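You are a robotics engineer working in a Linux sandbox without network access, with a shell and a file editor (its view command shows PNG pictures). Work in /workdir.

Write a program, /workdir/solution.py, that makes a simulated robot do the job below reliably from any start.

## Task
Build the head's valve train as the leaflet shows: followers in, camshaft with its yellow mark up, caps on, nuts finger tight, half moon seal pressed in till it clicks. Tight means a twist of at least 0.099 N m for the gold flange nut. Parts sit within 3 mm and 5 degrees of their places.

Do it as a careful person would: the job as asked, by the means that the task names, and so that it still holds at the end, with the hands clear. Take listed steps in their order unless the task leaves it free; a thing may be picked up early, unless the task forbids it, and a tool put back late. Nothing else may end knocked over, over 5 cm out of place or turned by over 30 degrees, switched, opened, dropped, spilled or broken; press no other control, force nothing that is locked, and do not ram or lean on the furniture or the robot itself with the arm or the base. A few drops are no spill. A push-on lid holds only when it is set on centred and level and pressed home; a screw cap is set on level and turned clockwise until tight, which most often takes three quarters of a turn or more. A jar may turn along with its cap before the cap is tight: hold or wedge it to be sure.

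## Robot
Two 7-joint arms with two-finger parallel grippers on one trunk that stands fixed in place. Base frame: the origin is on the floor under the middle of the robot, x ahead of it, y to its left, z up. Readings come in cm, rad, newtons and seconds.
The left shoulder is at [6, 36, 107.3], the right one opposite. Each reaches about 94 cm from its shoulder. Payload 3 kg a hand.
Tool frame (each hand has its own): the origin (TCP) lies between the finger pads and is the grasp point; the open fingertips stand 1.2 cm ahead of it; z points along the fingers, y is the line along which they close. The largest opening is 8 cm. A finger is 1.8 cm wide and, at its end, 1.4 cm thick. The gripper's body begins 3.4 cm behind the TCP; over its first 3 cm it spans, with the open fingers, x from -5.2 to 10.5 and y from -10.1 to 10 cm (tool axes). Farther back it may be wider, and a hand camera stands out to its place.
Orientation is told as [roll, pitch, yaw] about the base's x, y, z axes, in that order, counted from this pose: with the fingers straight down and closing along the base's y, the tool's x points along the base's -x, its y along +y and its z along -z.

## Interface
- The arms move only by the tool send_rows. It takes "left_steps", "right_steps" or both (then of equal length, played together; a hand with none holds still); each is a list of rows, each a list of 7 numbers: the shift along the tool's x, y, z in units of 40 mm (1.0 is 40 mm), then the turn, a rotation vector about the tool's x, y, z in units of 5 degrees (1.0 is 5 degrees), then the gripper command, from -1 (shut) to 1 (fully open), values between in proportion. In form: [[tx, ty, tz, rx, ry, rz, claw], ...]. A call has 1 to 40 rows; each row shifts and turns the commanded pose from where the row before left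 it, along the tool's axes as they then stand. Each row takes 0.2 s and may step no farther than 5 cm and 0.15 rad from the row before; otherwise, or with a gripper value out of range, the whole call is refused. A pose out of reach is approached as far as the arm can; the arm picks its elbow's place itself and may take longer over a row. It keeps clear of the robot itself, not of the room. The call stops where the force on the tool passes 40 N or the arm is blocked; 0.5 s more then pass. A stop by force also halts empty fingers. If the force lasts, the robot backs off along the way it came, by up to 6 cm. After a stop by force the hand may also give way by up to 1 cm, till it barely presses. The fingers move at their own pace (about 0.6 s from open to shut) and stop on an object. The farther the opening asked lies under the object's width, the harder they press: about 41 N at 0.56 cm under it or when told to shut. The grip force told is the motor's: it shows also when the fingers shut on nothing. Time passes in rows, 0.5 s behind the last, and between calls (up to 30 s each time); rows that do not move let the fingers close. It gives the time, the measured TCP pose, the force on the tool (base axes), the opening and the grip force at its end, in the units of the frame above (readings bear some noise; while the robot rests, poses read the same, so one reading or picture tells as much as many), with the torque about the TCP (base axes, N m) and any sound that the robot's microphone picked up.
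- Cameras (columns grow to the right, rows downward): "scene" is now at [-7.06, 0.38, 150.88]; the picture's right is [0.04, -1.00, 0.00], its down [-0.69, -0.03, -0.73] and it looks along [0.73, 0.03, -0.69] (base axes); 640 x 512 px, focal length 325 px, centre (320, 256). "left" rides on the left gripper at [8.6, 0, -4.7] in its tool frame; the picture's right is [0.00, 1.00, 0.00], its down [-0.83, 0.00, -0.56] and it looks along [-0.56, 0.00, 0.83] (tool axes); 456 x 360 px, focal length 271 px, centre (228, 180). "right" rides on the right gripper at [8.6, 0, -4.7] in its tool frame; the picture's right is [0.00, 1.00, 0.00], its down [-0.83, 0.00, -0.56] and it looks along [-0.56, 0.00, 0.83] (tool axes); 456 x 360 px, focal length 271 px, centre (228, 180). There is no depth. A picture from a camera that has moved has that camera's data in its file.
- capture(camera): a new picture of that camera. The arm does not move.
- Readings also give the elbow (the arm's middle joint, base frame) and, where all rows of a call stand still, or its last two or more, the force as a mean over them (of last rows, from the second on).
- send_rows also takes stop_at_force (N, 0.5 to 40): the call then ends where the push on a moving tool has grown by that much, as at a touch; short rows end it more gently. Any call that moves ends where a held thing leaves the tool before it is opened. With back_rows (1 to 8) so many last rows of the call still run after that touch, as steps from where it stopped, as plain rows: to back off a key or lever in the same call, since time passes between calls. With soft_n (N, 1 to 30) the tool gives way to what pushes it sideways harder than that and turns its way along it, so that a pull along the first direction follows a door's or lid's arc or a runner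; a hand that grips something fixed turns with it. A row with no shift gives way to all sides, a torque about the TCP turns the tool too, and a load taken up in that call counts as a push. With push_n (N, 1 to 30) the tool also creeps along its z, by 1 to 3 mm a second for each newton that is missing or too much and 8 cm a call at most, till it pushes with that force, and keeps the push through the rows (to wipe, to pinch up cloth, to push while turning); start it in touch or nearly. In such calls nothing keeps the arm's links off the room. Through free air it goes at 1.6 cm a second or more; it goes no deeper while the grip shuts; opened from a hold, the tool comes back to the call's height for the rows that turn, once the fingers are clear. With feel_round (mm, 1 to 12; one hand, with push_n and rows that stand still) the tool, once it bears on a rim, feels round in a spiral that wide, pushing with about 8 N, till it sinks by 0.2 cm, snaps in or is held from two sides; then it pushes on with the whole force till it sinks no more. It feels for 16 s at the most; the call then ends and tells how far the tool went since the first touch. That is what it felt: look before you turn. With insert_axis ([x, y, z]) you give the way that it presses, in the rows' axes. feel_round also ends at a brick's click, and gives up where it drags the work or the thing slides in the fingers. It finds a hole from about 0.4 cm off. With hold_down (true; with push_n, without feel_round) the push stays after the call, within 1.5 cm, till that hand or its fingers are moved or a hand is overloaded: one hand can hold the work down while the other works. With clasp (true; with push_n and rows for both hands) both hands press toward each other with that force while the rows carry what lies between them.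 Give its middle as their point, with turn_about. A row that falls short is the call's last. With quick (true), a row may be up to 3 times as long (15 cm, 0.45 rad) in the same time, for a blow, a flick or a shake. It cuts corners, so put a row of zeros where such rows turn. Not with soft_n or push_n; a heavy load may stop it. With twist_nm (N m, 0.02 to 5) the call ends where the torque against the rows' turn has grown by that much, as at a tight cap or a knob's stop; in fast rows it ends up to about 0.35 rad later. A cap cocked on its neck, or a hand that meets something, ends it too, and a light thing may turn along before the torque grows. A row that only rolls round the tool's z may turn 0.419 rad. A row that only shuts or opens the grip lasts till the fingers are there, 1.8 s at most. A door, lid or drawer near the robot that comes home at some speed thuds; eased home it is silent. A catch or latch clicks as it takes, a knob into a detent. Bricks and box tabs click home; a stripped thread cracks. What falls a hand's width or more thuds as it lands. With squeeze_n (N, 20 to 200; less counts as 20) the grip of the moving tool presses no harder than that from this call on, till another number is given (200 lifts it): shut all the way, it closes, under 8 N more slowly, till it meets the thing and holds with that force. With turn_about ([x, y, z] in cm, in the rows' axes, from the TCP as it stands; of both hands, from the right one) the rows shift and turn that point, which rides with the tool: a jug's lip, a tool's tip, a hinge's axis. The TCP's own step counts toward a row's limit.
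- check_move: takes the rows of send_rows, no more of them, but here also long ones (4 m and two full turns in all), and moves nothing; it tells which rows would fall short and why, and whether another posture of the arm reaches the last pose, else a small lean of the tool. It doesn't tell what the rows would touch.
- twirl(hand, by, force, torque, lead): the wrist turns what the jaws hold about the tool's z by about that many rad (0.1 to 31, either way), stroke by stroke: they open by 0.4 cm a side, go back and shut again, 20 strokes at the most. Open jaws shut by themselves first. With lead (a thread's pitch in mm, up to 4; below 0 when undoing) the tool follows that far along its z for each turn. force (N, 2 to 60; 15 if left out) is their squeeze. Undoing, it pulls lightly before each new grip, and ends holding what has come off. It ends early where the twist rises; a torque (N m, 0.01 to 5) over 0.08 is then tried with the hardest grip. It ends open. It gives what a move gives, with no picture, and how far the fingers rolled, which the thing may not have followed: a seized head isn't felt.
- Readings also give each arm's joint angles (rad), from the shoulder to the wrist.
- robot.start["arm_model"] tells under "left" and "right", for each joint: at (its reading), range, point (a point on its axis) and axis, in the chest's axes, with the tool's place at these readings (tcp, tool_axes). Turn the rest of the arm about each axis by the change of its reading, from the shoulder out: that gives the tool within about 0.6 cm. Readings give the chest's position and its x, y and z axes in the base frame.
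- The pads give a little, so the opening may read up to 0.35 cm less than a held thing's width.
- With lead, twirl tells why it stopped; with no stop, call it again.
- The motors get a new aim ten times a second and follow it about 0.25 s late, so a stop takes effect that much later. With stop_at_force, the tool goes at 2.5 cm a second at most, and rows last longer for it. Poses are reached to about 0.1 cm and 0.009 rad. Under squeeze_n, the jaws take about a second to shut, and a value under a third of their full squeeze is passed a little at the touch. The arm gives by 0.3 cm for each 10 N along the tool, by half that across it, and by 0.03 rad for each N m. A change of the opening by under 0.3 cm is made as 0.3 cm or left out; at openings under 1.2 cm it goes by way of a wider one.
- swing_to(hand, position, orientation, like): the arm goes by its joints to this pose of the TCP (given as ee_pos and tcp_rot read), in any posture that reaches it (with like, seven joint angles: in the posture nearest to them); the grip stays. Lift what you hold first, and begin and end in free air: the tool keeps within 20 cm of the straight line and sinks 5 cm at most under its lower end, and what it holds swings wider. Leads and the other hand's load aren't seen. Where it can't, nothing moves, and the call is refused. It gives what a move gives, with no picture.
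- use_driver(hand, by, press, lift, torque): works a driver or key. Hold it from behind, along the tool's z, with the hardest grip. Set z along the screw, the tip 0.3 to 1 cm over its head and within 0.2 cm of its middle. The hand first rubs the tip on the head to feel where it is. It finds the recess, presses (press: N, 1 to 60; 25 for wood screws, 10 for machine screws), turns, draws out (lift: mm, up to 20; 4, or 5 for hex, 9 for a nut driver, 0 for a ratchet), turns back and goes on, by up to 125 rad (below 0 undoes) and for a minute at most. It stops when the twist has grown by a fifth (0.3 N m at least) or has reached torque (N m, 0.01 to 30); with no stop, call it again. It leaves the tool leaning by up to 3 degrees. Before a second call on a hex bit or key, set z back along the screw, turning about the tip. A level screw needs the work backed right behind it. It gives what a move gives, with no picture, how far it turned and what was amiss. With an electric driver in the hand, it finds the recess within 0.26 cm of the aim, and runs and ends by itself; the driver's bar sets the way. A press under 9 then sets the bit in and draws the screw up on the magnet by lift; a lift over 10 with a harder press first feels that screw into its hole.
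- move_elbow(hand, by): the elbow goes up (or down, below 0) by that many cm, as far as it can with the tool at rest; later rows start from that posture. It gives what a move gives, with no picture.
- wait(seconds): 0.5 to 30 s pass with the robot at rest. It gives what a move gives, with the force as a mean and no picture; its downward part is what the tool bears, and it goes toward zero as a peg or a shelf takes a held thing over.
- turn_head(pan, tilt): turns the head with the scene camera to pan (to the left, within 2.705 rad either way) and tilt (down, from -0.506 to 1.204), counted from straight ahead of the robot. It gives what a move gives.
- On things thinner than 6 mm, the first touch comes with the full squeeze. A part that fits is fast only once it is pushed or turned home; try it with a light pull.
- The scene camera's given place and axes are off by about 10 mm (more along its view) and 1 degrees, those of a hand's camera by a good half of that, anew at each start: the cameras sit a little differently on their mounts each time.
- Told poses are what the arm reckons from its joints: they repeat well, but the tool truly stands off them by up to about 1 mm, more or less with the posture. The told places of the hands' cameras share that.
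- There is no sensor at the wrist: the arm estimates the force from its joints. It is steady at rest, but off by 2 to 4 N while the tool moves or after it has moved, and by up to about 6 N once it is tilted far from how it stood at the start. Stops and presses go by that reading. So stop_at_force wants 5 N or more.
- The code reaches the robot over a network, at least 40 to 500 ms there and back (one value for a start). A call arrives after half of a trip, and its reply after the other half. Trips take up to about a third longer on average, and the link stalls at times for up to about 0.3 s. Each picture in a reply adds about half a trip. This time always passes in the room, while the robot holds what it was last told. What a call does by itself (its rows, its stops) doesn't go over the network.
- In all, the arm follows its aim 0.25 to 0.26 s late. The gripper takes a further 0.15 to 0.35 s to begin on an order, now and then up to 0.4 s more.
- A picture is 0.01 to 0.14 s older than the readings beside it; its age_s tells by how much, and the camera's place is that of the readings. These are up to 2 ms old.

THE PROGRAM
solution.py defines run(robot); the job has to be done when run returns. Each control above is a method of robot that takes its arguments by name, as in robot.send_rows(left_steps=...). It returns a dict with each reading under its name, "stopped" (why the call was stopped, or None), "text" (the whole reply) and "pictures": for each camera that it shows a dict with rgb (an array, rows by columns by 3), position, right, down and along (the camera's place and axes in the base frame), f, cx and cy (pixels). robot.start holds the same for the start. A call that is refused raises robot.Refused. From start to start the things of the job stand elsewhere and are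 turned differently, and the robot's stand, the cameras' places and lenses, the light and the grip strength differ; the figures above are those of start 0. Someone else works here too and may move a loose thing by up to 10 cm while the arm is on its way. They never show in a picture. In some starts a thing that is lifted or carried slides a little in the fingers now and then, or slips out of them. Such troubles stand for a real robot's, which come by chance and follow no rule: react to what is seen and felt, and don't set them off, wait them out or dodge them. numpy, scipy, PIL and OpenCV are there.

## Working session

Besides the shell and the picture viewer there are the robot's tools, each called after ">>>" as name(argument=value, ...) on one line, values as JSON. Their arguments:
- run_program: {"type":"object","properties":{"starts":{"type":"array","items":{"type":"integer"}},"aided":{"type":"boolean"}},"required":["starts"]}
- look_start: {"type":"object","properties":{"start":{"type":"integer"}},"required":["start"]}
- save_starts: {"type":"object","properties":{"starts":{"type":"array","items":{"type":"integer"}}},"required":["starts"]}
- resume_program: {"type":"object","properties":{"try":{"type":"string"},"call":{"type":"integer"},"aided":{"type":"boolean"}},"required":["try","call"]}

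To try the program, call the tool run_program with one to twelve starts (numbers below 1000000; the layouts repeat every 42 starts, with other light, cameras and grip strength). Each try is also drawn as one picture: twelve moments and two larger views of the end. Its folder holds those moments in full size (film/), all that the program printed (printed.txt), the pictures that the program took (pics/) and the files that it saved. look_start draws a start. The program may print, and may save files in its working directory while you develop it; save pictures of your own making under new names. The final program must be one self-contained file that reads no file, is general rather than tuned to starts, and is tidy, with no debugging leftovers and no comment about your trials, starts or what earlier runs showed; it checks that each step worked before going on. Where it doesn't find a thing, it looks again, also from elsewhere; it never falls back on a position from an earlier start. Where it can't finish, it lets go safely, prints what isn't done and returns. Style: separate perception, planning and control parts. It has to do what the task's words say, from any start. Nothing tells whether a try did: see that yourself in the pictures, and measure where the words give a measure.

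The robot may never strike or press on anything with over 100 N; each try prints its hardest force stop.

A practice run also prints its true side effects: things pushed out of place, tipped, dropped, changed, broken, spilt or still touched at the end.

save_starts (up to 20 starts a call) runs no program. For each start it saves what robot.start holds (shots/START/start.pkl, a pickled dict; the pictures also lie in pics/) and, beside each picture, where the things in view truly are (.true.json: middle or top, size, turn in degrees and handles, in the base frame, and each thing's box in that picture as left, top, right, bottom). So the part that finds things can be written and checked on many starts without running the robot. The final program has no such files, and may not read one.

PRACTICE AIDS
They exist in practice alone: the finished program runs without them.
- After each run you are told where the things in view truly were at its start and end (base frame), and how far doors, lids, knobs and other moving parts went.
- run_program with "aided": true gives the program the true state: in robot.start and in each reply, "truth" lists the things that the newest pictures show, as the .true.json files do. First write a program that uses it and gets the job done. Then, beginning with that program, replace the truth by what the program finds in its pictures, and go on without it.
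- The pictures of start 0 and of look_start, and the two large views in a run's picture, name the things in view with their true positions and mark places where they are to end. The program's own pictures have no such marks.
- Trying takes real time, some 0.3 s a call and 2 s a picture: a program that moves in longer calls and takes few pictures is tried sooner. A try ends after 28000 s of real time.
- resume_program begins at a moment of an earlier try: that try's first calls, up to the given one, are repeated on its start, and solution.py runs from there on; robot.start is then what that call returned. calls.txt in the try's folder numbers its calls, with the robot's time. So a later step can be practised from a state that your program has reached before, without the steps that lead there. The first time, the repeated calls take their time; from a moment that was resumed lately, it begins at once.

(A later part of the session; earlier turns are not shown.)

```bash
cd /workdir; cat dev/src/e_planning.py
```

```text
# ============================================================================
# Planning: which arm takes a part, with which grip, and along which way
# ============================================================================

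REACH = 71.2
YAW_RANGE = 152
UPPER_ARM, FOREARM = 32.66, 39.28
UNKNOWN_TOP = BENCH_Z + 5


def wrist_at(arm, poses):
    """Where the wrist's joints meet: behind the tool, and off its axis toward the shoulder."""
    axes = poses[..., :3, 2]
    behind = poses[..., :3, 3] - WRIST_BACK * axes
    inward = arm.shoulder - behind
    inward = inward - np.sum(inward * axes, -1, keepdims=True) * axes
    return behind + WRIST_OFFSET * inward / np.linalg.norm(inward, axis=-1, keepdims=True)


def stretch(arm, poses):
    """The distance from the shoulder to the wrist, which sets what the arm can reach."""
    return np.linalg.norm(wrist_at(arm, poses) - arm.shoulder, axis=-1)


def easy_yaw(arm, positions):
    """The tool's yaw at which the wrist is in the middle of its travel."""
    way = positions - arm.shoulder
    return np.degrees(np.arctan2(way[..., 1], way[..., 0])) - 45 * arm.sign


def wrist_turn(arm, poses):
    yaws = np.degrees(np.arctan2(-poses[..., 1, 0], -poses[..., 0, 0]))
    return wrap(yaws - easy_yaw(arm, poses[..., :3, 3]))


def corner_angle(side, other_side, opposite):
    return np.degrees(np.arccos(np.clip((side ** 2 + other_side ** 2 - opposite ** 2) / (2 * side * other_side), -1, 1)))


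def posture_cost(arm, poses, reach=REACH):
    """How near each tool pose brings an arm with its elbow up to a joint's end or to a singularity."""
    way = wrist_at(arm, poses) - arm.shoulder
    span, level = np.linalg.norm(way, axis=1), np.linalg.norm(way[:, :2], axis=1)
    outward = way * [1, 1, 0] / level[:, None]
    slope = np.degrees(np.arctan2(level, -way[:, 2]))
    shoulder_lean = 165.4 - slope - corner_angle(UPPER_ARM, span, FOREARM)
    forearm_lean = slope - corner_angle(FOREARM, span, UPPER_ARM) - 12.1
    bend = forearm_lean - np.degrees(np.arctan2(np.sum(poses[:, :3, 2] * outward, 1), -poses[:, 2, 2]))
    forearm = outward * sin(forearm_lean)[:, None] - np.outer(cos(forearm_lean), [0, 0, 1])
    x, y, _ = np.einsum("nij,ni->jn", poses[:, :3, :3], forearm)
    turns = np.abs(wrist_turn(arm, poses))
    leaning_turns = np.abs(wrap(np.degrees(np.arctan2(-y, -x)) + 45 * arm.sign))
    costs = (0.5 * np.maximum(span - 69.5, 0) + 0.02 * np.maximum(np.maximum(turns, leaning_turns) - 135, 0)
             + 0.1 * np.maximum(28 - bend, 0) + 0.2 * np.maximum(12 - bend, 0) + 0.15 * np.maximum(10 - shoulder_lean, 0))
    able = (span < reach) & (turns < YAW_RANGE) & np.where(bend > 10, leaning_turns < YAW_RANGE + 10, bend > -29)
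    return np.where(able, costs, np.inf)


def within_reach(arm, pose):
    """The pose, drawn toward the shoulder as far as the arm needs."""
    inward = (arm.shoulder - pose[:3, 3]) * [1, 1, 0]
    while stretch(arm, pose) > REACH + 0.2:
        pose = shift(*0.2 * inward / np.linalg.norm(inward)) @ pose
    return pose


def bearings(arm, pose):
    """A tool pose as the shoulder sees it: heading, distance, height, the two leans, and the twist."""
    x, y, z = pose[:3, 3] - arm.shoulder
    heading = np.degrees(np.arctan2(y, x))
    rotation = Rotation.from_matrix((spin(z=-heading) @ pose @ FINGERS_DOWN)[:3, :3])
    twist = wrap(2 * np.degrees(np.arctan2(*rotation.as_quat()[2:])) + 45 * arm.sign) - 45 * arm.sign
    lean = (rotation * Rotation.from_euler("z", -twist, degrees=True)).as_rotvec(degrees=True)
    return np.array([heading, np.hypot(x, y), z, *lean[:2], twist])


def glide(arm, start, goal, step=4.0):
    """The poses from one to another in an arc round the shoulder, with the wrist turning the way that it can."""
    def poses(count):
        return [shift(*arm.shoulder) @ spin(z=heading) @ shift(distance, 0, z) @ spin(*lean) @ spin(z=twist) @ FINGERS_DOWN
                for heading, distance, z, *lean, twist in np.linspace(bearings(arm, start), bearings(arm, goal), count + 1)]

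    sample = np.array(poses(6))
    changes = inverse(sample[:-1]) @ sample[1:]
    turn = np.degrees(Rotation.from_matrix(changes[:, :3, :3]).magnitude()).max()
    return poses(int(6 * max(np.linalg.norm(changes[:, :3, 3], axis=1).max() / step, turn / 8)) + 1)[1:]


class Relief:
    """The heights of what stands on the bench, as a map in the head's frame."""

    CELL, HALF = 0.2, 60

    def __init__(self, parts, rest):
        tops = [(apply(pose, [[x + i * dx, y + j * dy, top] for i in (-1, 1) for j in (-1, 1)]))
                for pose, blocks in [(np.eye(4), FIXED_BLOCKS), (RACK_POSE, RACK_BLOCKS), (rest, REST_BLOCKS)]
                if pose is not None for x, y, dx, dy, top in blocks]
        tops += [apply(part.pose, prism.corners) for part in parts for prism in part.shape.prisms]
        heights = np.full((round(2 * self.HALF / self.CELL),) * 2, BENCH_Z, np.float32)
        for corners in sorted(tops, key=lambda corners: corners[:, 2].max()):
            cv2.fillConvexPoly(heights, cv2.convexHull(self.cells(corners)), float(corners[:, 2].max()))
        self.lean = cv2.erode(heights, np.ones((3, 3), np.uint8))
        self.tight, self.roomy = (
            cv2.dilate(heights, cv2.getStructuringElement(cv2.MORPH_ELLIPSE, (size, size))) for size in (3, 13))

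    def cells(self, points):
        cells = np.round((points[..., :2] + self.HALF) / self.CELL)
        return np.clip(cells, 0, 2 * self.HALF / self.CELL - 1).astype(np.int32)

    def hides(self, points, eye):
        """Which points lie in or behind something, as seen from the eye."""
        rays = points[..., None, :] + np.linspace(0, 0.9, 60)[:, None] ** 2 * (eye - points[..., None, :])
        columns, rows = np.moveaxis(self.cells(rays), -1, 0)
        return np.any(rays[..., 2] < self.lean[rows, columns] - 0.25, -1)

    def hit(self, eye, sight, height):
        """Where a line of sight first comes within a height of the map."""
        points = eye + np.arange(5, 60, 0.1)[:, None] * sight
        columns, rows = self.cells(points).T
        return points[np.argmax(points[:, 2] < self.lean[rows, columns] + height)]

    def room(self, points):
        """How high each set of points is over the map: reckoned tightly, and with a margin to the sides."""
        columns, rows = np.moveaxis(self.cells(points), -1, 0)
        return [(points[..., 2] - heights[rows, columns]).min(-1) for heights in (self.tight, self.roomy)]


def placed(poses, points):
    return points @ poses[:, :3, :3].transpose(0, 2, 1) + poses[:, None, :3, 3]


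def hand_at(arm, poses):
    """For each tool pose, points on the hand's body and on the forearm's end."""
    wrists = wrist_at(arm, poses)
    ahead = (wrists - arm.shoulder) * [1, 1, 0]
    ahead /= np.linalg.norm(ahead, axis=1, keepdims=True)
    axes = np.stack([ahead, np.cross(ahead, [0, 0, arm.sign]), 0 * ahead + [0, 0, 1]], 1)
    return np.concatenate([placed(poses, HAND_BODY), wrists[:, None] + FOREARM_END @ axes], 1)


def strain(arm, relief, poses, opening, reach=REACH):
    """How awkward each tool pose is; infinite where the arm cannot take it or the hand would hit something."""
    costs = posture_cost(arm, poses, reach)
    able = np.isfinite(costs)
    body = hand_at(arm, poses[able])
    (body_room, body_margin), (finger_room, _) = (
        relief.room(body), relief.room(placed(poses[able], finger_points(opening))))
    lowest = body[..., 2].min(1)
    cramped = 0.4 * np.maximum(UNKNOWN_TOP - lowest, 0) + 0.5 * np.clip(0.3 - body_margin, 0, 1.5)
    costs[able] += np.where((body_room > 0) & (finger_room > 0) & (lowest > BENCH_Z + 1.6), cramped, np.inf)
    for pose in arm.shunned:
        costs += 4 * np.all(np.abs(poses - pose)[:, :3] < [0.3, 0.3, 0.3, 1.5], (1, 2))
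    return costs


def route(arm, relief, goal, load, clearance=1.5, pace=4.0):
    """The poses from where the arm is to a goal: up as far as needed, across, and down."""
    start = arm.aim
    across = np.array([within_reach(arm, pose) for pose in [start] + glide(arm, start, goal, 1.0)])
    ahead = np.vstack([finger_points(arm.gap), finger_points(max(arm.gap, arm.opening)), load])
    points = np.concatenate([hand_at(arm, across), placed(across, ahead)], 1)
    clear = np.minimum(relief.room(points)[1], points[..., 2].min(1) - BENCH_Z - 1.3)
    height = np.max(across[:, 2, 3] + clearance - clear)
    first, last = (within_reach(arm, shift(z=max(0, height - pose[2, 3])) @ pose) for pose in (start, goal))
    way = [within_reach(arm, pose) for pose in glide(arm, first, last, pace)]
    if first[2, 3] > start[2, 3]:
        way = [within_reach(arm, pose) for pose in glide(arm, start, shift(z=height - start[2, 3]) @ start, 2.0)] + [first] + way
    if last[2, 3] > goal[2, 3]:
        way += [last] * 2 + [within_reach(arm, pose) for pose in glide(arm, shift(z=height - goal[2, 3]) @ goal, goal, 2.0)]
    return [step for before, after in zip([start] + way, way + [goal]) for step in glide(arm, before, after, 4.8)]


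def looking_at(point, distance, yaw, pitch, roll=0):
    """The tool pose whose camera has a point in the middle of its free view."""
    tool = tool_pose((0, 0, 0), yaw, pitch, roll)
    return shift(*point - apply(tool @ CAMERA_MOUNT, [0, -distance * sin(8), distance * cos(8)])) @ tool


def plan_blind_look(arm, point):
    """A tool pose that looks down on a point from so high that nothing on the bench is in the way, or None."""
    choices = np.array(list(itertools.product(range(0, 360, 30), (36, 25))))
    poses = np.array([looking_at(point, 32.5, *choice) for choice in choices])
    costs = posture_cost(arm, poses) + np.abs(sin(choices[:, 0])) + 0.15 * (36 - choices[:, 1])
    return poses[costs.argmin()] if np.isfinite(costs.min()) else None


def plan_head_look(arm, relief, turn, pitch):
    """A tool pose with about this turn of the wrist and this pitch that shows many bolt holes, or None."""
    choices = np.array(list(itertools.product((0, -5, 5, -10, 10), (22, 26), range(-5, 56, 10), range(-30, 31, 15))))
    yaw = easy_yaw(arm, np.zeros(3)) - arm.sign * turn
    poses = np.array([looking_at([0, y, FLOOR_Z], distance, yaw, *lean) for y, distance, *lean in choices])
    cameras = poses @ CAMERA_MOUNT
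    across, down, depth = np.moveaxis(placed(inverse(cameras), BOLT_HOLES), -1, 0)
    sights = cameras[:, None, :3, 3] - BOLT_HOLES
    steep = sights[..., 2] > cos(36) * np.linalg.norm(sights, axis=2)
    shown = np.sum(steep & (np.abs(across / depth) < 0.75) & (np.abs(down / depth + 0.13) < 0.44), 1)
    costs = strain(arm, relief, shift(z=-3) @ poses, 8) + np.abs(choices[:, 2:] - [pitch, 0]) @ [0.12, 0.04] - shown
    costs[(shown < 3) | (stretch(arm, poses) > REACH)] = np.inf
    return poses[costs.argmin()] if np.isfinite(costs.min()) else None


def plan_look(arms, relief, point, distance, unlike=()):
    """The arm and the tool pose that look down on a point best, and unlike cameras at some other places."""
    choices = np.array(list(itertools.product((distance, distance + 4, distance + 9), range(0, 360, 30), (42, 32, 20, 5))))
    poses = np.array([looking_at(point, *choice) for choice in choices])
    eyes = (poses @ CAMERA_MOUNT)[:, :3, 3]
    flaws = 0.25 * (choices[:, 0] - distance) + 0.1 * (42 - choices[:, 2])
    flaws += [5 * relief.hides(point + [0, 0, 1], eye) for eye in eyes]
    for other in unlike:
        flaws += [0.15 * max(0, 40 + 5 * len(unlike) - angle_between(eye - point, other - point)) for eye in eyes]
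    costs = np.array([strain(arm, relief, shift(z=-2) @ poses, 8) + flaws + 0.7 * arm.parked
                      + np.abs(wrist_turn(arm, poses) - wrist_turn(arm, arm.aim)) / 200 for arm in arms])
    if not np.isfinite(costs.min()):
        raise Trouble("no camera gets over that place")
    side, best = np.unravel_index(costs.argmin(), costs.shape)
    return arms[side], poses[best]


def tips_on(point, yaw, pitch):
    """The tool pose in which the lowest edge of the shut fingers lies on a point."""
    tool = tool_pose((0, 0, 0), yaw, pitch)
    return shift(*point - apply(tool, [-0.9 * np.sign(pitch), 0, 1.2])) @ tool


def plan_press(arms, relief, points, yaws):
    """The arm and the tool pose that set the shut fingers on one of some points most squarely."""
    choices = list(itertools.product(points, yaws, (0, -8, 8, -15, 15, -22, 22)))
    poses = np.array([tips_on(np.array(point), yaw, pitch) for point, yaw, pitch in choices])
    leans = np.array([abs(pitch) for _, _, pitch in choices])
    costs = np.array([strain(arm, relief, shift(z=0.4) @ poses, 0) + leans / 5 + arm.parked for arm in arms])
    if not np.isfinite(costs.min()):
        raise Trouble("no fingertip gets to that place")
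    side, best = np.unravel_index(costs.argmin(), costs.shape)
    return arms[side], poses[best]


@dataclass(eq=False)
class Grip:
    """The tool's pose in a part's frame, and the part's width between the pads.

    A grip that is not square reaches farther, but is only good for shifting a part on the bench.
    """

    pose: np.ndarray
    width: float
    cost: float
    square: bool = True


def grip_from_above(tips, yaw, pitch, width, roll=0, twist=0, aside=0.0, cost=0.0):
    """A grip on a part's z axis, or aside from it along y, with the fingertips' lowest corner at a given height."""
    height = tips + 1.2 * cos(pitch) + 0.9 * abs(sin(pitch))
    slant = np.hypot(roll, twist)
    return Grip(tool_pose((0, aside, height), yaw + twist, pitch, roll), width, cost + (pitch / 22) ** 2 + slant / 2, slant == 0)


PITCHES = (0, -5, 5, -8, 8, -11, 11, -15, 15, -19, 19, -23, 23, -27, 27, 32)
SLANTS = [(pitch, roll) for pitch in range(-24, 25, 6) for roll in range(-21, 22, 3) if roll]
DEPTHS = [(0.95, 0), (1.3, 1.5), (1.7, 4)]
GRIPS = {
    FOLLOWER: [grip_from_above(tips, 0, pitch, 3.0, cost=cost) for tips, cost in DEPTHS for pitch in PITCHES]
    + [grip_from_above(1.0, 0, pitch, 3.0, roll) for pitch, roll in SLANTS],
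    CAP: [grip_from_above(1.3, 0, pitch, 1.6) for pitch in PITCHES],
    NUT: [grip_from_above(0.3, 0, pitch, 1.3) for pitch in PITCHES],
    SEAL: [grip_from_above(-0.85, 0, pitch, 1.3) for pitch in PITCHES]
    + [grip_from_above(-0.85, 0, pitch, 1.3, roll, twist) for pitch, roll in SLANTS for twist in (0, -6, 6, -14, 14, -22, 22)]
    + [grip_from_above(-0.45 - abs(pitch) / 90, 90, pitch, 3.35, aside=aside) for pitch in PITCHES[:9] for aside in (-0.15, 0.15)]
    + [grip_from_above(-0.45 - abs(pitch) / 150, 90, pitch, 3.35, roll, cost=2) for pitch, roll in SLANTS if abs(roll) < 7],
    CAMSHAFT: [Grip(tool_pose((0, -4.75, 0), yaw, 0, roll) @ shift(z=-0.3), 2.2, (roll / 30) ** 2)
               for yaw in (90, -90) for roll in range(-45, 46, 5)],
}
OPEN_TO_TAKE, OPEN_TO_LEAVE = 1.3, 0.7


def alike(kind, pose):
    """All the poses in which a part looks as it does in this one."""
    return np.array([pose @ spin(z=angle) for angle in range(0, 360, kind.symmetry)])


def rate_grips(choices, relief, kind, pose, slack):
    """For each pair of arm and grip that can have a part in this pose: the cost, and the tool's pose."""
    rated, poses = {}, alike(kind, pose)
    for (arm, width), group in itertools.groupby(choices, lambda choice: (choice[0], choice[1].width)):
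        grips = [grip for _, grip in group]
        tools = poses @ np.array([grip.pose for grip in grips])[:, None]
        costs = strain(arm, relief, tools.reshape(-1, 4, 4), width + slack).reshape(len(grips), -1)
        for grip, options, ratings in zip(grips, tools, costs + np.abs(wrist_turn(arm, tools)) / 500):
            if np.isfinite(ratings.min()):
                rated[arm, grip] = ratings.min() + grip.cost / 2, options[ratings.argmin()]
    return rated


@dataclass
class Leg:
    """One carry of a part: to its goal or, if it is not the last leg, to a place on the bench, where it may topple."""

    arm: object
    grip: Grip
    take: np.ndarray
    leave: np.ndarray
    last: bool
    cost: float
    topples: bool = False


def legs_between(takes, leaves, last, further=0.0):
    return [Leg(*choice, takes[choice][1], leaves[choice][1], last, takes[choice][0] + leaves[choice][0] + further)
            for choice in takes if choice in leaves]


def cheapest(legs):
    return min(legs, key=lambda leg: leg.cost, default=None)


def rate_goal(arms, relief, kind, goal):
    square = [grip for grip in GRIPS[kind] if grip.square]
    return rate_grips(itertools.product(arms, square), relief, kind, goal, OPEN_TO_LEAVE)


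def plan_direct(arms, relief, part, goal):
    """The best way to carry a part to its goal in one leg, or None."""
    leaves = rate_goal(arms, relief, part.kind, goal)
    return cheapest(legs_between(rate_grips(leaves, relief, part.kind, part.pose, OPEN_TO_TAKE), leaves, True))


def remoteness(arms, points):
    """How far points are from the farther shoulder."""
    return np.max([np.linalg.norm(points[..., :2] - arm.shoulder[:2], axis=-1) for arm in arms], 0)


def resting_spots(arms, relief, part, spots):
    """Of spots of (x, y, level, room), those that take a part, each with a cost; the handiest come first.

    A good spot is roomy, near the part, and well away from the bench's front edge.
    """
    size = np.linalg.norm((part.kind.shape.points - part.kind.shape.centre)[:, :2], axis=1).max()
    spots = spots[spots[:, 3] > size + 0.5]
    spots = spots[relief.room(spots[:, None, :3] + np.c_[arc(size), np.full(24, 0.1)])[1] > 0]
    costs = (np.maximum(2 + size - spots[:, 3], 0) + 0.25 * np.maximum(-15 - spots[:, 0], 0)
             + 0.04 * np.linalg.norm(spots[:, :2] - part.centre[:2], axis=1))
    chosen = []
    for k in np.argsort(costs + 0.25 * np.maximum(remoteness(arms, spots) - 76, 0)):
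        if len(chosen) < 60 and all(np.linalg.norm(spots[k, :2] - other[:2]) > 1.8 for other, _ in chosen):
            chosen.append((spots[k, :3], costs[k]))
    return chosen


def plan_relay(arms, relief, part, goal, spots):
    """A leg to a place on the bench from where another arm or another grip does better, or None."""
    kind = part.kind
    for square in (True, False):
        choices = itertools.product(arms, [grip for grip in GRIPS[kind] if grip.square == square])
        takes = rate_grips(choices, relief, kind, part.pose, OPEN_TO_TAKE)
        if takes:
            break
    takes = dict(sorted(takes.items(), key=lambda item: item[1][0])[:12])
    leaves = rate_goal(arms, relief, kind, goal)
    legs = []
    spots = resting_spots(arms, relief, part, spots) if takes and leaves else []
    for (spot, cramped), yaw in itertools.product(spots, range(0, kind.symmetry, 30)):
        place = Part(kind, np.eye(4)).resting(*spot, yaw).pose
        onward = cheapest(legs_between(rate_grips(leaves, relief, kind, place, OPEN_TO_TAKE + 0.4), leaves, True))
        if onward or remoteness(arms, place[:3, 3]) < remoteness(arms, part.centre) - 3:
            further = cramped + (onward.cost if onward else 20)
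            legs += legs_between(takes, rate_grips(takes, relief, kind, place, OPEN_TO_TAKE), False, further)
        if sum(leg.cost < 20 for leg in legs) > 150:
            break
    return cheapest(legs)


# Where a part can be pinched however it lies: a point between the pads, their line and the width, in its frame.
PINCHES = {
    FOLLOWER: [((0, 0, z), (0, 1, 0), 3.0) for z in (0.6, 1.28, 1.95)] + [((0, 0, 1.28), (0, 0, 1), 2.6)],
    CAMSHAFT: [((0, y, 0), (1, 0, 0), 2.2) for y in (-4.75, 0)],
    CAP: [((0, 0, 1), (1, 0, 0), 6.7)] + [((x, 0, 1.3), (0, 1, 0), 1.6) for x in (-2.2, 0, 2.2)],
    NUT: [((0, 0, 0.55), (0, 1, 0), 1.4), ((0, 0, 0.55), (1, 0, 0), 1.5), ((0, 0, 0.55), (0, 0, 1), 1.1)],
    SEAL: [((0, 0, -0.3), (1, 0, 0), 3.35), ((0, 0, -0.7), (0, 1, 0), 1.3)],
}
PINCH_PITCHES = np.arange(-25, 51, 5)


def pinches(arm, relief, part):
    """The cost, the tool's pose and the width for each way in which an arm can pinch a part as it lies."""
    leans = list(itertools.product(PINCH_PITCHES, (0, 0.45, 0.9)))
    tools = np.array([spin(y=pitch) @ FINGERS_DOWN @ shift(z=-back) for pitch, back in leans])
    flaws = np.array([(pitch / 45) ** 2 + 2 * back ** 2 for pitch, back in leans])
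    floor = part.foot + 0.12
    for (point, line, width), pose, sense in itertools.product(PINCHES[part.kind], alike(part.kind, part.pose), (1, -1)):
        x, y, z = sense * pose[:3, :3] @ line
        roll = np.degrees(np.arcsin(np.clip(z, -1, 1)))
        if abs(roll) < 22:
            poses = shift(*apply(pose, point)) @ spin(z=np.degrees(np.arctan2(-x, y))) @ spin(x=roll) @ tools
            costs = strain(arm, relief, poses, min(8, width + OPEN_TO_TAKE)) + flaws + abs(roll) / 6
            clear = placed(poses, np.vstack([finger_points(width + OPEN_TO_TAKE), HAND_BODY - [0, 0, -0.4]]))[..., 2].min(1) > floor
            yield from ((cost, tool, width) for cost, tool in zip(costs[clear], poses[clear]) if np.isfinite(cost))


def plan_rescue(arms, relief, part, spots):
    """A leg that takes a fallen or hemmed-in part to a free spot and leaves it as upright as the hand can, or None."""
    leaving = np.array([tool_pose((0, 0, 0), 0, pitch) for pitch in PINCH_PITCHES])
    options = []
    for arm in arms:
        for cost, take, width in pinches(arm, relief, part):
            grip = Grip(inverse(part.pose) @ take, width, cost, False)
            tilts = np.degrees(np.arccos(np.clip(leaving[:, 2, :3] @ grip.pose[2, :3], -1, 1)))
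            costs = cost + tilts / 8 + (PINCH_PITCHES / 45) ** 2 + 2 * (PINCH_PITCHES < -20)
            options += [(costs[k], arm, grip, leaving[k]) for k in np.argsort(costs)[:3]]
    spots = resting_spots(arms, relief, part, spots)[:25]
    legs = []
    for cost, arm, grip, lean in sorted(options, key=lambda option: option[0])[:120] if spots else []:
        held = part.at(lean @ inverse(grip.pose))
        sink = min(held.foot, apply(lean, finger_points(grip.width))[:, 2].min())
        lean = shift(*-held.centre[:2], -sink) @ lean
        leaves = np.array([shift(*spot) @ spin(z=yaw) @ lean for spot, _ in spots for yaw in range(0, 360, 30)])
        costs = cost + strain(arm, relief, leaves, grip.width + OPEN_TO_LEAVE) + np.repeat([each for _, each in spots], 12)
        if np.isfinite(costs.min()):
            legs.append(Leg(arm, grip, part.pose @ grip.pose, leaves[costs.argmin()], False, costs.min(), True))
        if len(legs) >= 12:
            break
    return cheapest(legs)


@dataclass
class Strokes:
    """How a nut is turned: from the first yaw clockwise by the sweep, again and again."""

    arm: object
    pitch: float
    first: float
    sweep: float


def nut_tool(stud, tips, yaw, pitch):
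    return shift(*stud[:2]) @ grip_from_above(tips, yaw, pitch, 1.3).pose


def plan_strokes(arms, relief, stud, tips):
    """The arm and the lean that turn a nut farthest in one stroke with the least lean."""
    options = []
    turns = np.arange(-150, 151, 10)
    for arm, pitch in itertools.product(arms, (0, -5, -10, -15, -20, -24, 10, 20, 28)):
        yaws = easy_yaw(arm, stud) + turns
        poses = np.array([nut_tool(stud, tips, yaw, pitch) for yaw in yaws])
        costs = strain(arm, relief, poses, 2.2, REACH - 0.6 if pitch else REACH)
        for sweep in (60, 120, 180, 240):
            windows = np.lib.stride_tricks.sliding_window_view(costs + np.abs(turns) / 1000, sweep // 10 + 1).max(1)
            cost = windows.min() + 180 / sweep + (pitch / 18) ** 2 + 0.5 * bool(pitch) + 0.3 * arm.parked
            options.append((cost, Strokes(arm, pitch, yaws[windows.argmin()] + sweep, sweep)))
    cost, strokes = min(options, key=lambda option: option[0])
    if not np.isfinite(cost):
        raise Trouble("no arm can turn the nut")
    return strokes
```

```bash
cd /workdir; cat dev/src/f_control.py; sed -n 1,300p dev/src/g_job.py
```

```text
# ============================================================================
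# Control: an arm, commanded in the head's frame
# ============================================================================

class Lost(Trouble):
    """A part is not where it was thought to be, on the bench or in the fingers."""


class Stuck(Exception):
    """The job cannot be finished."""


class Arm:
    """Sends poses as rows and keeps track of the commanded pose, its aim."""

    EASY_JOINTS = np.array([-0.6, 0.35, 0, 1.6, 0, 1.2, -0.8])

    def __init__(self, robot, side, readings):
        self.robot, self.side, self.readings = robot, side, readings
        self.sign = 1 if side == "left" else -1
        self.origin = np.eye(4)
        self.mount = CAMERA_MOUNT
        self.aim = self.pose
        self.opening = 8.0
        self.parked = False
        self.shunned = []
        self.heard_click = False

    @property
    def pose(self):
        roll, pitch, yaw = np.degrees(self.readings[self.side + "_tcp_rot"])
        return inverse(self.origin) @ tool_pose(self.readings[self.side + "_ee_pos"], yaw, pitch, roll)

    @property
    def gap(self):
        return self.readings[self.side + "_finger_gap"]

    @property
    def shoulder(self):
        return apply(inverse(self.origin), np.add(self.readings["chest position"], [6, 36 * self.sign, 0]))

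    @property
    def parking(self):
        return inverse(self.origin) @ tool_pose((60, 74 * self.sign, 112), -10 * self.sign)

    @property
    def contorted(self):
        """Whether the shoulder or the wrist has flipped over, which leaves the arm little room to move."""
        joints = np.array(self.readings[self.side + "_joint angles"])
        return np.any(np.abs(joints[[0, 2, 4]]) > [1.9, 1.5, 2.0]) or joints[5] < -0.1

    def rebase(self, origin):
        """From now on, reckons from this pose of the present frame."""
        self.origin = self.origin @ origin
        self.aim = inverse(origin) @ self.aim

    def look(self):
        return View(self.robot.capture(camera=self.side)["pictures"][self.side], self.pose, self.mount, self.gap)

    def play(self, steps, **options):
        """Plays poses, and numbers as finger openings; tells why the robot stopped, if it did."""
        for first in range(0, len(steps), 40):
            rows = []
            for step in steps[first:first + 40]:
                pose, self.opening = (self.aim, step) if np.isscalar(step) else (step, self.opening)
                change = inverse(self.aim) @ pose
                turn = Rotation.from_matrix(change[:3, :3]).as_rotvec(degrees=True)
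                rows.append(np.round([*change[:3, 3] / 4, *turn / 5, self.opening / 4 - 1], 7).tolist())
                self.aim = pose
            try:
                self.readings.update(self.robot.send_rows(**{self.side + "_steps": rows}, **options))
            except self.robot.Refused as refusal:
                self.aim = self.pose
                raise Trouble(f"a move was refused: {refusal}") from refusal
            self.heard_click |= any(sound in self.readings["text"] for sound in ("click", "snap"))
            stop = self.readings["stopped"]
            if stop:
                self.aim = self.pose
                if "left the tool" in stop:
                    raise Lost("the part left the fingers")
                return stop
        return None

    def off_aim(self):
        miss = inverse(self.aim) @ self.pose
        return np.linalg.norm(miss[:3, 3]) > 0.45 or Rotation.from_matrix(miss[:3, :3]).magnitude() > 0.04

    def follow(self, poses):
        """Goes through free air to the last pose and comes to rest there."""
        goal = poses[-1]
        for _ in range(3):
            stop = self.play(poses + [goal] * 2)
            if stop:
                raise Trouble(f"the {self.side} arm was stopped on its way: {stop}")
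            if not self.off_aim():
                miss = inverse(self.aim) @ self.pose
                turn = Rotation.from_matrix(miss[:3, :3]).as_rotvec(degrees=True)
                self.aim = self.aim @ shift(*miss[:3, 3] / 2) @ spin(*turn / 2)
                return
            self.aim = self.pose
            poses = glide(self, self.aim, goal)
        raise Trouble(f"the {self.side} arm falls short")

    def swing_home(self):
        """Goes by the joints to the parking pose, in an easy posture."""
        home = self.origin @ self.parking
        orientation = Rotation.from_matrix((home @ FINGERS_DOWN)[:3, :3]).as_euler("xyz")
        like = self.EASY_JOINTS * [self.sign, 1, 1, 1, 1, 1, 1]
        try:
            self.readings.update(self.robot.swing_to(
                hand=self.side, position=home[:3, 3].tolist(), orientation=orientation.tolist(), like=like.tolist()))
        except self.robot.Refused as refusal:
            raise Trouble(f"a swing was refused: {refusal}") from refusal
        self.aim = self.pose

    def go(self, goal, step=2.0):
        self.follow(glide(self, self.aim, goal, step))

    def rise(self, height):
        self.go(within_reach(self, shift(z=height) @ self.aim))

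    def touch(self, goal, force, step=0.2):
        """Goes slowly toward a goal; tells whether something was in the way."""
        stop = self.play(glide(self, self.aim, goal, step) + [goal], stop_at_force=force)
        if self.off_aim():
            self.aim = self.pose
        return stop is not None

    def feel_in(self, width_mm):
        """Feels round on a rim till the held part sinks in; tells whether it was felt to be in."""
        stop = self.play([self.aim] * 3, push_n=6, feel_round=width_mm, insert_axis=(-self.aim[2, :3]).tolist())
        self.aim = self.pose
        return "held from two sides" in (stop or "")

    def open_to(self, opening):
        self.play([float(min(opening, 8)), self.aim])

    def close(self, squeeze):
        self.play([0.0, self.aim, self.aim], squeeze_n=squeeze)

    def press(self, pose, span, force, step=0.1):
        """Presses down through a span of heights over a pose and lifts off again; returns where it stopped."""
        self.go(shift(z=span[0]) @ pose)
        self.touch(shift(z=span[1]) @ pose, force, step)
        height = self.pose[2, 3] - pose[2, 3]
        self.go(shift(z=span[0]) @ pose)
        return height


# ============================================================================
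# The job
# ============================================================================

@dataclass
class Fit:
    """How a kind of part goes in, by its heights over its seat.

    It meets the head at the first, is surely inside below the second, and rests at the last.
    It is let go at the third, or lower if the hand has room. It is carried with a clearance.
    """

    seats: list
    meets: float
    inside: float
    let_go: float
    rests: float
    squeeze: float = 60
    clearance: float = 1.5


FITS = {
    FOLLOWER: Fit([shift(0, y, -4.35) for y in BORES], 1.75, 1.35, 1.15, 0),
    CAMSHAFT: Fit([shift()], 1.5, 0.25, 0, 0, clearance=4),
    CAP: Fit([shift(0, y, 0) for y in BEARINGS], 3.1, 2.5, 1.1, 0),
    NUT: Fit([shift(x, y, 2) for y in BEARINGS for x in (-STUD_X, STUD_X)], 1.1, 0.92, 0.7, 0.7),
    SEAL: Fit([shift(0, NOTCH_Y, 0)], 0.9, 0.72, 0.6, 0.15, squeeze=25),
}
LIKENESS = {FOLLOWER: 0.36, CAMSHAFT: 0.16, CAP: 0.45, NUT: 0.28, SEAL: 0.18}
NO_LOAD = np.zeros((0, 3))


def seat_of(part):
    """The seat in which a part stands, or None."""
    fit, symmetry = FITS[part.kind], part.kind.symmetry
    square = part.kind in (FOLLOWER, NUT) or abs((yaw_of(part.pose) + 8) % symmetry - 8) < 8
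    for seat in fit.seats if square and part.upright else []:
        x, y, z = (part.pose - seat)[:3, 3]
        if np.hypot(x, y) < 0.35 and -0.5 < z < fit.inside:
            return seat
    return None


class Bench:
    """What is known of the bench, and the looking that keeps this up to date."""

    LOOK_FIRST = {FOLLOWER: (-7, 23), CAMSHAFT: (-15, -1), NUT: (-14, -26), CAP: (-4, -26), SEAL: (5, -26)}
    LOOK_NEXT = [(-16, 20), (3, 26), (-16, 9), (-16, -12), (-8, -38), (4, -38)]

    def __init__(self, robot):
        readings = dict(robot.start)
        self.arms = [Arm(robot, side, readings) for side in ("left", "right")]
        self.parts = []
        self.rest = None
        self.surveys = []
        self.mistaken = []
        self.taken = []

    @property
    def working_arm(self):
        return min(self.arms, key=lambda arm: arm.parked)

    def relief(self, without=None):
        return Relief([part for part in self.parts if part is not without], self.rest)

    def loose(self, kind):
        return [part for part in self.parts if part.kind is kind and not part.fitted]

    def missing(self, kind):
        return len(FITS[kind].seats) - sum(part.kind is kind for part in self.parts)

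    def spots(self, kind, rough=False):
        """Where a part may be set down: on bare bench or, if it is set down neatly, also where parts have stood."""
        alike_kinds = (FOLLOWER,) if kind is FOLLOWER else (CAP, NUT)
        spots = [[*part.centre[:2], part.foot, 3.5] for part in self.taken
                 if part.kind in alike_kinds and part.upright and part.foot < BENCH_Z + 2 and not rough]
        if self.rest is not None and not self.loose(CAMSHAFT) and not rough:
            spots += [[*apply(self.rest, [x, y, REST_PLATE]), 4.5 + x / 2] for x in (0, -1.9) for y in (0, -3, 3)]
        return np.vstack([*spots, bare_spots([view for _, view in self.surveys], self.relief())])

    def park(self, arm):
        if not arm.parked:
            with suppress(Trouble):
                arm.follow(route(arm, self.relief(), arm.parking, NO_LOAD))
            if arm.contorted or np.linalg.norm((arm.pose - arm.parking)[:3, 3]) > 3:
                arm.swing_home()
            arm.parked = True

    def bring(self, arm, goal, hold=None):
        """Moves an arm clear of everything to a pose, with the other one out of the way."""
        for each in self.arms:
            if each is not arm or (arm.contorted and not hold):
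                self.park(each)
        arm.parked = False
        if hold:
            load = apply(hold.pose, hold.part.shape.points[::3])
            way = route(arm, self.relief(hold.part), goal, load, FITS[hold.part.kind].clearance, 2.6)
        else:
            way = route(arm, self.relief(), goal, NO_LOAD)
        try:
            arm.follow(way)
        except Lost:
            raise
        except Trouble:
            arm.shunned.append(goal)
            raise

    def find_head(self):
        """Looks down on the bench here and there till the head shows, and makes it the frame."""
        for arm in self.arms:
            arm.rise(max(0, 113 - arm.aim[2, 3]))
            arm.swing_home()
            arm.parked = True
        for x, y in [(74, -4), (74, -17), (66, -34), (74, 9), (72, 24), (62, 40), (58, -14), (58, 8), (66, -52)]:
            arm = self.arms[y < 0]
            pose = plan_blind_look(arm, np.array([x, y, 82.0]))
            if pose is None:
                continue
            over = within_reach(arm, shift(z=112 - pose[2, 3]) @ pose)
            arm.follow(glide(arm, arm.aim, over) + glide(arm, over, pose))
            head = find_head(arm.look())
            if head is not None:
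                arm.parked = False
                for each in self.arms:
                    each.rebase(head)
                return
            arm.follow(glide(arm, arm.aim, over) + glide(arm, over, arm.parking))
        raise Stuck("the head is nowhere to be seen")

    def calibrate(self, arm):
        """Looks at the head from several sides and touches its wall, to learn where it and the camera are."""
        calibration = Calibration()
        for turn, pitch in [(135, 45), (100, 5), (55, 35), (5, 5), (-45, 35), (-95, 15), (-135, 35), (-20, 25),
                            (75, 15), (120, 25), (140, 5)]:
            pose = plan_head_look(arm, self.relief(), turn, pitch)
            if pose is not None:
                with suppress(Trouble):
                    self.bring(arm, pose)
                    calibration.add(arm.look())
            if len(calibration.sightings) >= 6:
                break
        if len(calibration.sightings) < 4 or calibration.misfit > 0.2:
            raise Trouble(f"the {arm.side} camera does not make out the head")
        _, pose = plan_press([arm], self.relief(), [(-5.85, y, 0) for y in (-13, -4.75, 4.75, 13)], range(0, 360, 30))
        arm.close(20)
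        self.bring(arm, calibration.head @ shift(z=2.5) @ pose)
        height = arm.press(calibration.head @ pose, (0.9, -0.9), 6)
        if abs(height) < 0.6:
            calibration.fix_height(calibration.head[2, 3] + height)
        arm.rebase(calibration.head)
        arm.mount = calibration.mount
        arm.opening = 8.0

    def overlook(self, point, distance, arms=None, unlike=()):
        """A picture from above a point, from another side if the first cannot be reached."""
        for _ in range(3):
            arm, pose = plan_look(arms or self.arms, self.relief(), point, distance, unlike)
            arm.opening = 8.0
            with suppress(Trouble):
                self.bring(arm, pose)
                return arm.look()
        raise Trouble("no camera gets over that place")

    def survey(self, point, distance=27):
        """Looks down on a patch of the bench, and keeps the picture to compare later ones with."""
        view = self.overlook(np.array(point, float), distance)
        self.surveys.append((self.working_arm, view))
        return view

    def newcomers(self, kind, view, level, least):
        """The upright parts that a picture shows on a level, where no part is known to be."""
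        found = []
        for part in sight_parts(kind, view, level, 3 if kind is CAMSHAFT else 6 + 2 * len(FITS[kind].seats)):
            relief = Relief(self.parts + found, None if kind is CAMSHAFT else self.rest)
            inner = apply(part.pose, part.shape.centre + 0.7 * (part.shape.points[::5] - part.shape.centre))
            if likeness(part, [view]) < least or len(found) == self.missing(kind):
                break
            if relief.hides(inner, view.eye).mean() < 0.15 and relief.room(part.centre[None])[0] < 4.5 and not self.doubted(part):
                found.append(part)
        return found

    def doubted(self, part):
        return sum(other.kind is part.kind and np.linalg.norm(part.centre - other.centre) < 1 for other in self.mistaken) > 1

    def search(self, kind):
        """Surveys the bench, from a likely place outward, till every part of a kind is accounted for."""
        level = BENCH_Z + (1.1 if kind is CAMSHAFT else 0.6)
        places = [*self.LOOK_FIRST.values(), *self.LOOK_NEXT]
        for place in sorted(places, key=lambda place: np.hypot(*np.subtract(place, self.LOOK_FIRST[kind]))):
            if self.missing(kind):
                with suppress(Trouble):
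                    self.parts += self.newcomers(kind, self.survey([*place, level]), level, LIKENESS[kind])
        if self.rest is None and self.loose(CAMSHAFT):
            self.rest = self.loose(CAMSHAFT)[0].pose

    def suspects(self, kind, near):
        """Places where a lost part may lie: the surveys are made again, the nearest first, and compared."""
        for arm, before in sorted(self.surveys, key=lambda survey: np.linalg.norm((survey[1].eye - near)[:2])):
            arm.opening = 8.0
            try:
                self.bring(arm, before.tool)
            except Trouble:
                continue
            view, relief = arm.look(), self.relief()
            levels = [BENCH_Z + 0.6] + [FLOOR_Z] * (kind is not FOLLOWER)
            points = [part.centre for level in levels for part in self.newcomers(kind, view, level, 0.85 * LIKENESS[kind])]
            size = 0.8 * min(kind.shape.radius, 2.5)
            pixels = changes(before, view, self.parts + self.taken, size * view.focal / 22)
            yield from points + [relief.hit(view.eye, sight, size + 0.3) for sight in view.sights(pixels)]

    def inspect(self, kind, point):
        """Looks at a place from all round; returns how clearly a part of a kind shows there, and the part."""
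        views = []
        for _ in range(5):
            with suppress(Trouble):
                views.append(self.overlook(point, 25 if kind is CAMSHAFT else 15, unlike=[view.eye for view in views]))
        part = identify(kind, views, point) if len(views) > 1 else None
        if part is None or self.doubted(part):
            return 0, None
        relief = Relief(self.parts, None if kind is CAMSHAFT else self.rest)
        heights = relief.room(apply(part.pose, part.shape.points)[:, None])[0]
        part.seat = seat_of(part)
        free = not any(other.kind is kind and np.linalg.norm(other.centre - part.centre) < 1.2 for other in self.parts)
        lies = part.seat is not None or (np.percentile(heights, 70) > 0.3 and heights.min() < 3)
        return likeness(part, views) / LIKENESS[kind] * (free and lies), part

    def recover(self, kind, near, first=()):
        """Finds a part that has dropped, toppled or been moved, looking at some places first."""
        best, inspected = (0, None), []
        for point in itertools.chain(first, self.suspects(kind, near)):
            if all(np.linalg.norm((point - other)[:2]) > 1.5 for other in inspected):
                inspected.append(point)
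                best = max(best, self.inspect(kind, point), key=lambda found: found[0])
            if best[0] > 0.8:
                break
        if best[0] > 0.5:
            self.parts.append(best[1])

    def measure(self, part, leg):
        """Finds a part's exact pose in two close pictures: one from above, one on the way down to it."""
        kind, arm = part.kind, leg.arm
        guesses = [part]
        if kind is CAMSHAFT:
            views = [self.overlook(apply(part.pose, [0, y, 0]), 19) for y in (3, -12)]
        else:
            close = within_reach(arm, shift(z=3.5) @ leg.take)
            views = [self.overlook(part.centre, 15, [arm], [(close @ arm.mount)[:3, 3]])]
            arm.opening = min(8.0, leg.grip.width + OPEN_TO_TAKE + 1.5)
            self.bring(arm, close)
            views.append(arm.look())
            guesses += spot_parts(part, views[:1], np.r_[part.centre[:2], part.foot], 2, 1)
        guesses = [align(guess, views, sighted_freedoms(guess, views[0], 0.35, 1.1)) for guess in guesses]
        seen = clearest(guesses, views)[0]
        if kind is not CAMSHAFT:
            tilted = align(seen, views, tilt_freedoms(seen))
            seen = tilted if likeness(tilted, views) > 1.25 * likeness(seen, views) else seen
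        if min(likeness(seen, [view]) for view in views) < LIKENESS[kind]:
            raise Lost(f"the {kind.name} is not where it was")
        part.pose = seen.pose
        if kind is CAMSHAFT:
            part.pose = part.pose @ spin(y=np.clip(mark_angle(part.pose, views[1]) or 0, -25, 25))


class Hold:
    """A part in an arm's fingers, with its pose in the tool's frame."""

    def __init__(self, arm, part, pose):
        self.arm, self.part, self.pose = arm, part, pose
        self.sway = 8 if part.kind is CAMSHAFT else 1
        self.looked, _ = self.seen(pose, arm.look(), 0.4, self.sway)

    def seen(self, guess, view, sink, turn):
        part = align(self.part.at(view.tool @ guess), [view], held_freedoms(view.tool, sink, turn))
        return inverse(view.tool) @ part.pose, agreement(part, view)

    def check(self):
        """Looks whether the part has slid in the fingers, and allows for that; a long slide has to show clearly."""
        if self.arm.gap < 0.5:
            raise Lost(f"the {self.part.kind.name} is not in the fingers")
        view = self.arm.look()
        fits = [self.seen(self.looked, view, *doubt) for doubt in ((0.5, self.sway), (1.4, self.sway), (1.4, 20))]
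        looked, _ = fits[np.argmax(np.multiply([score for _, score in fits], (1, 0.85, 0.7)))]
        slide = looked @ inverse(self.looked)
        centre = apply(self.pose, self.part.shape.centre)
        moves = np.linalg.norm(apply(slide, centre) - centre)
        turns = np.degrees(Rotation.from_matrix(slide[:3, :3]).magnitude())
        if moves > 0.15 or turns > (1 if self.part.kind is CAMSHAFT else 4):
            self.pose, self.looked = slide @ self.pose, looked


class Job:
    """The steps of the leaflet, each made of moves that are checked as they go."""

    TRIES = 16

    def __init__(self, robot):
        self.bench = Bench(robot)
        self.arms = self.bench.arms
```

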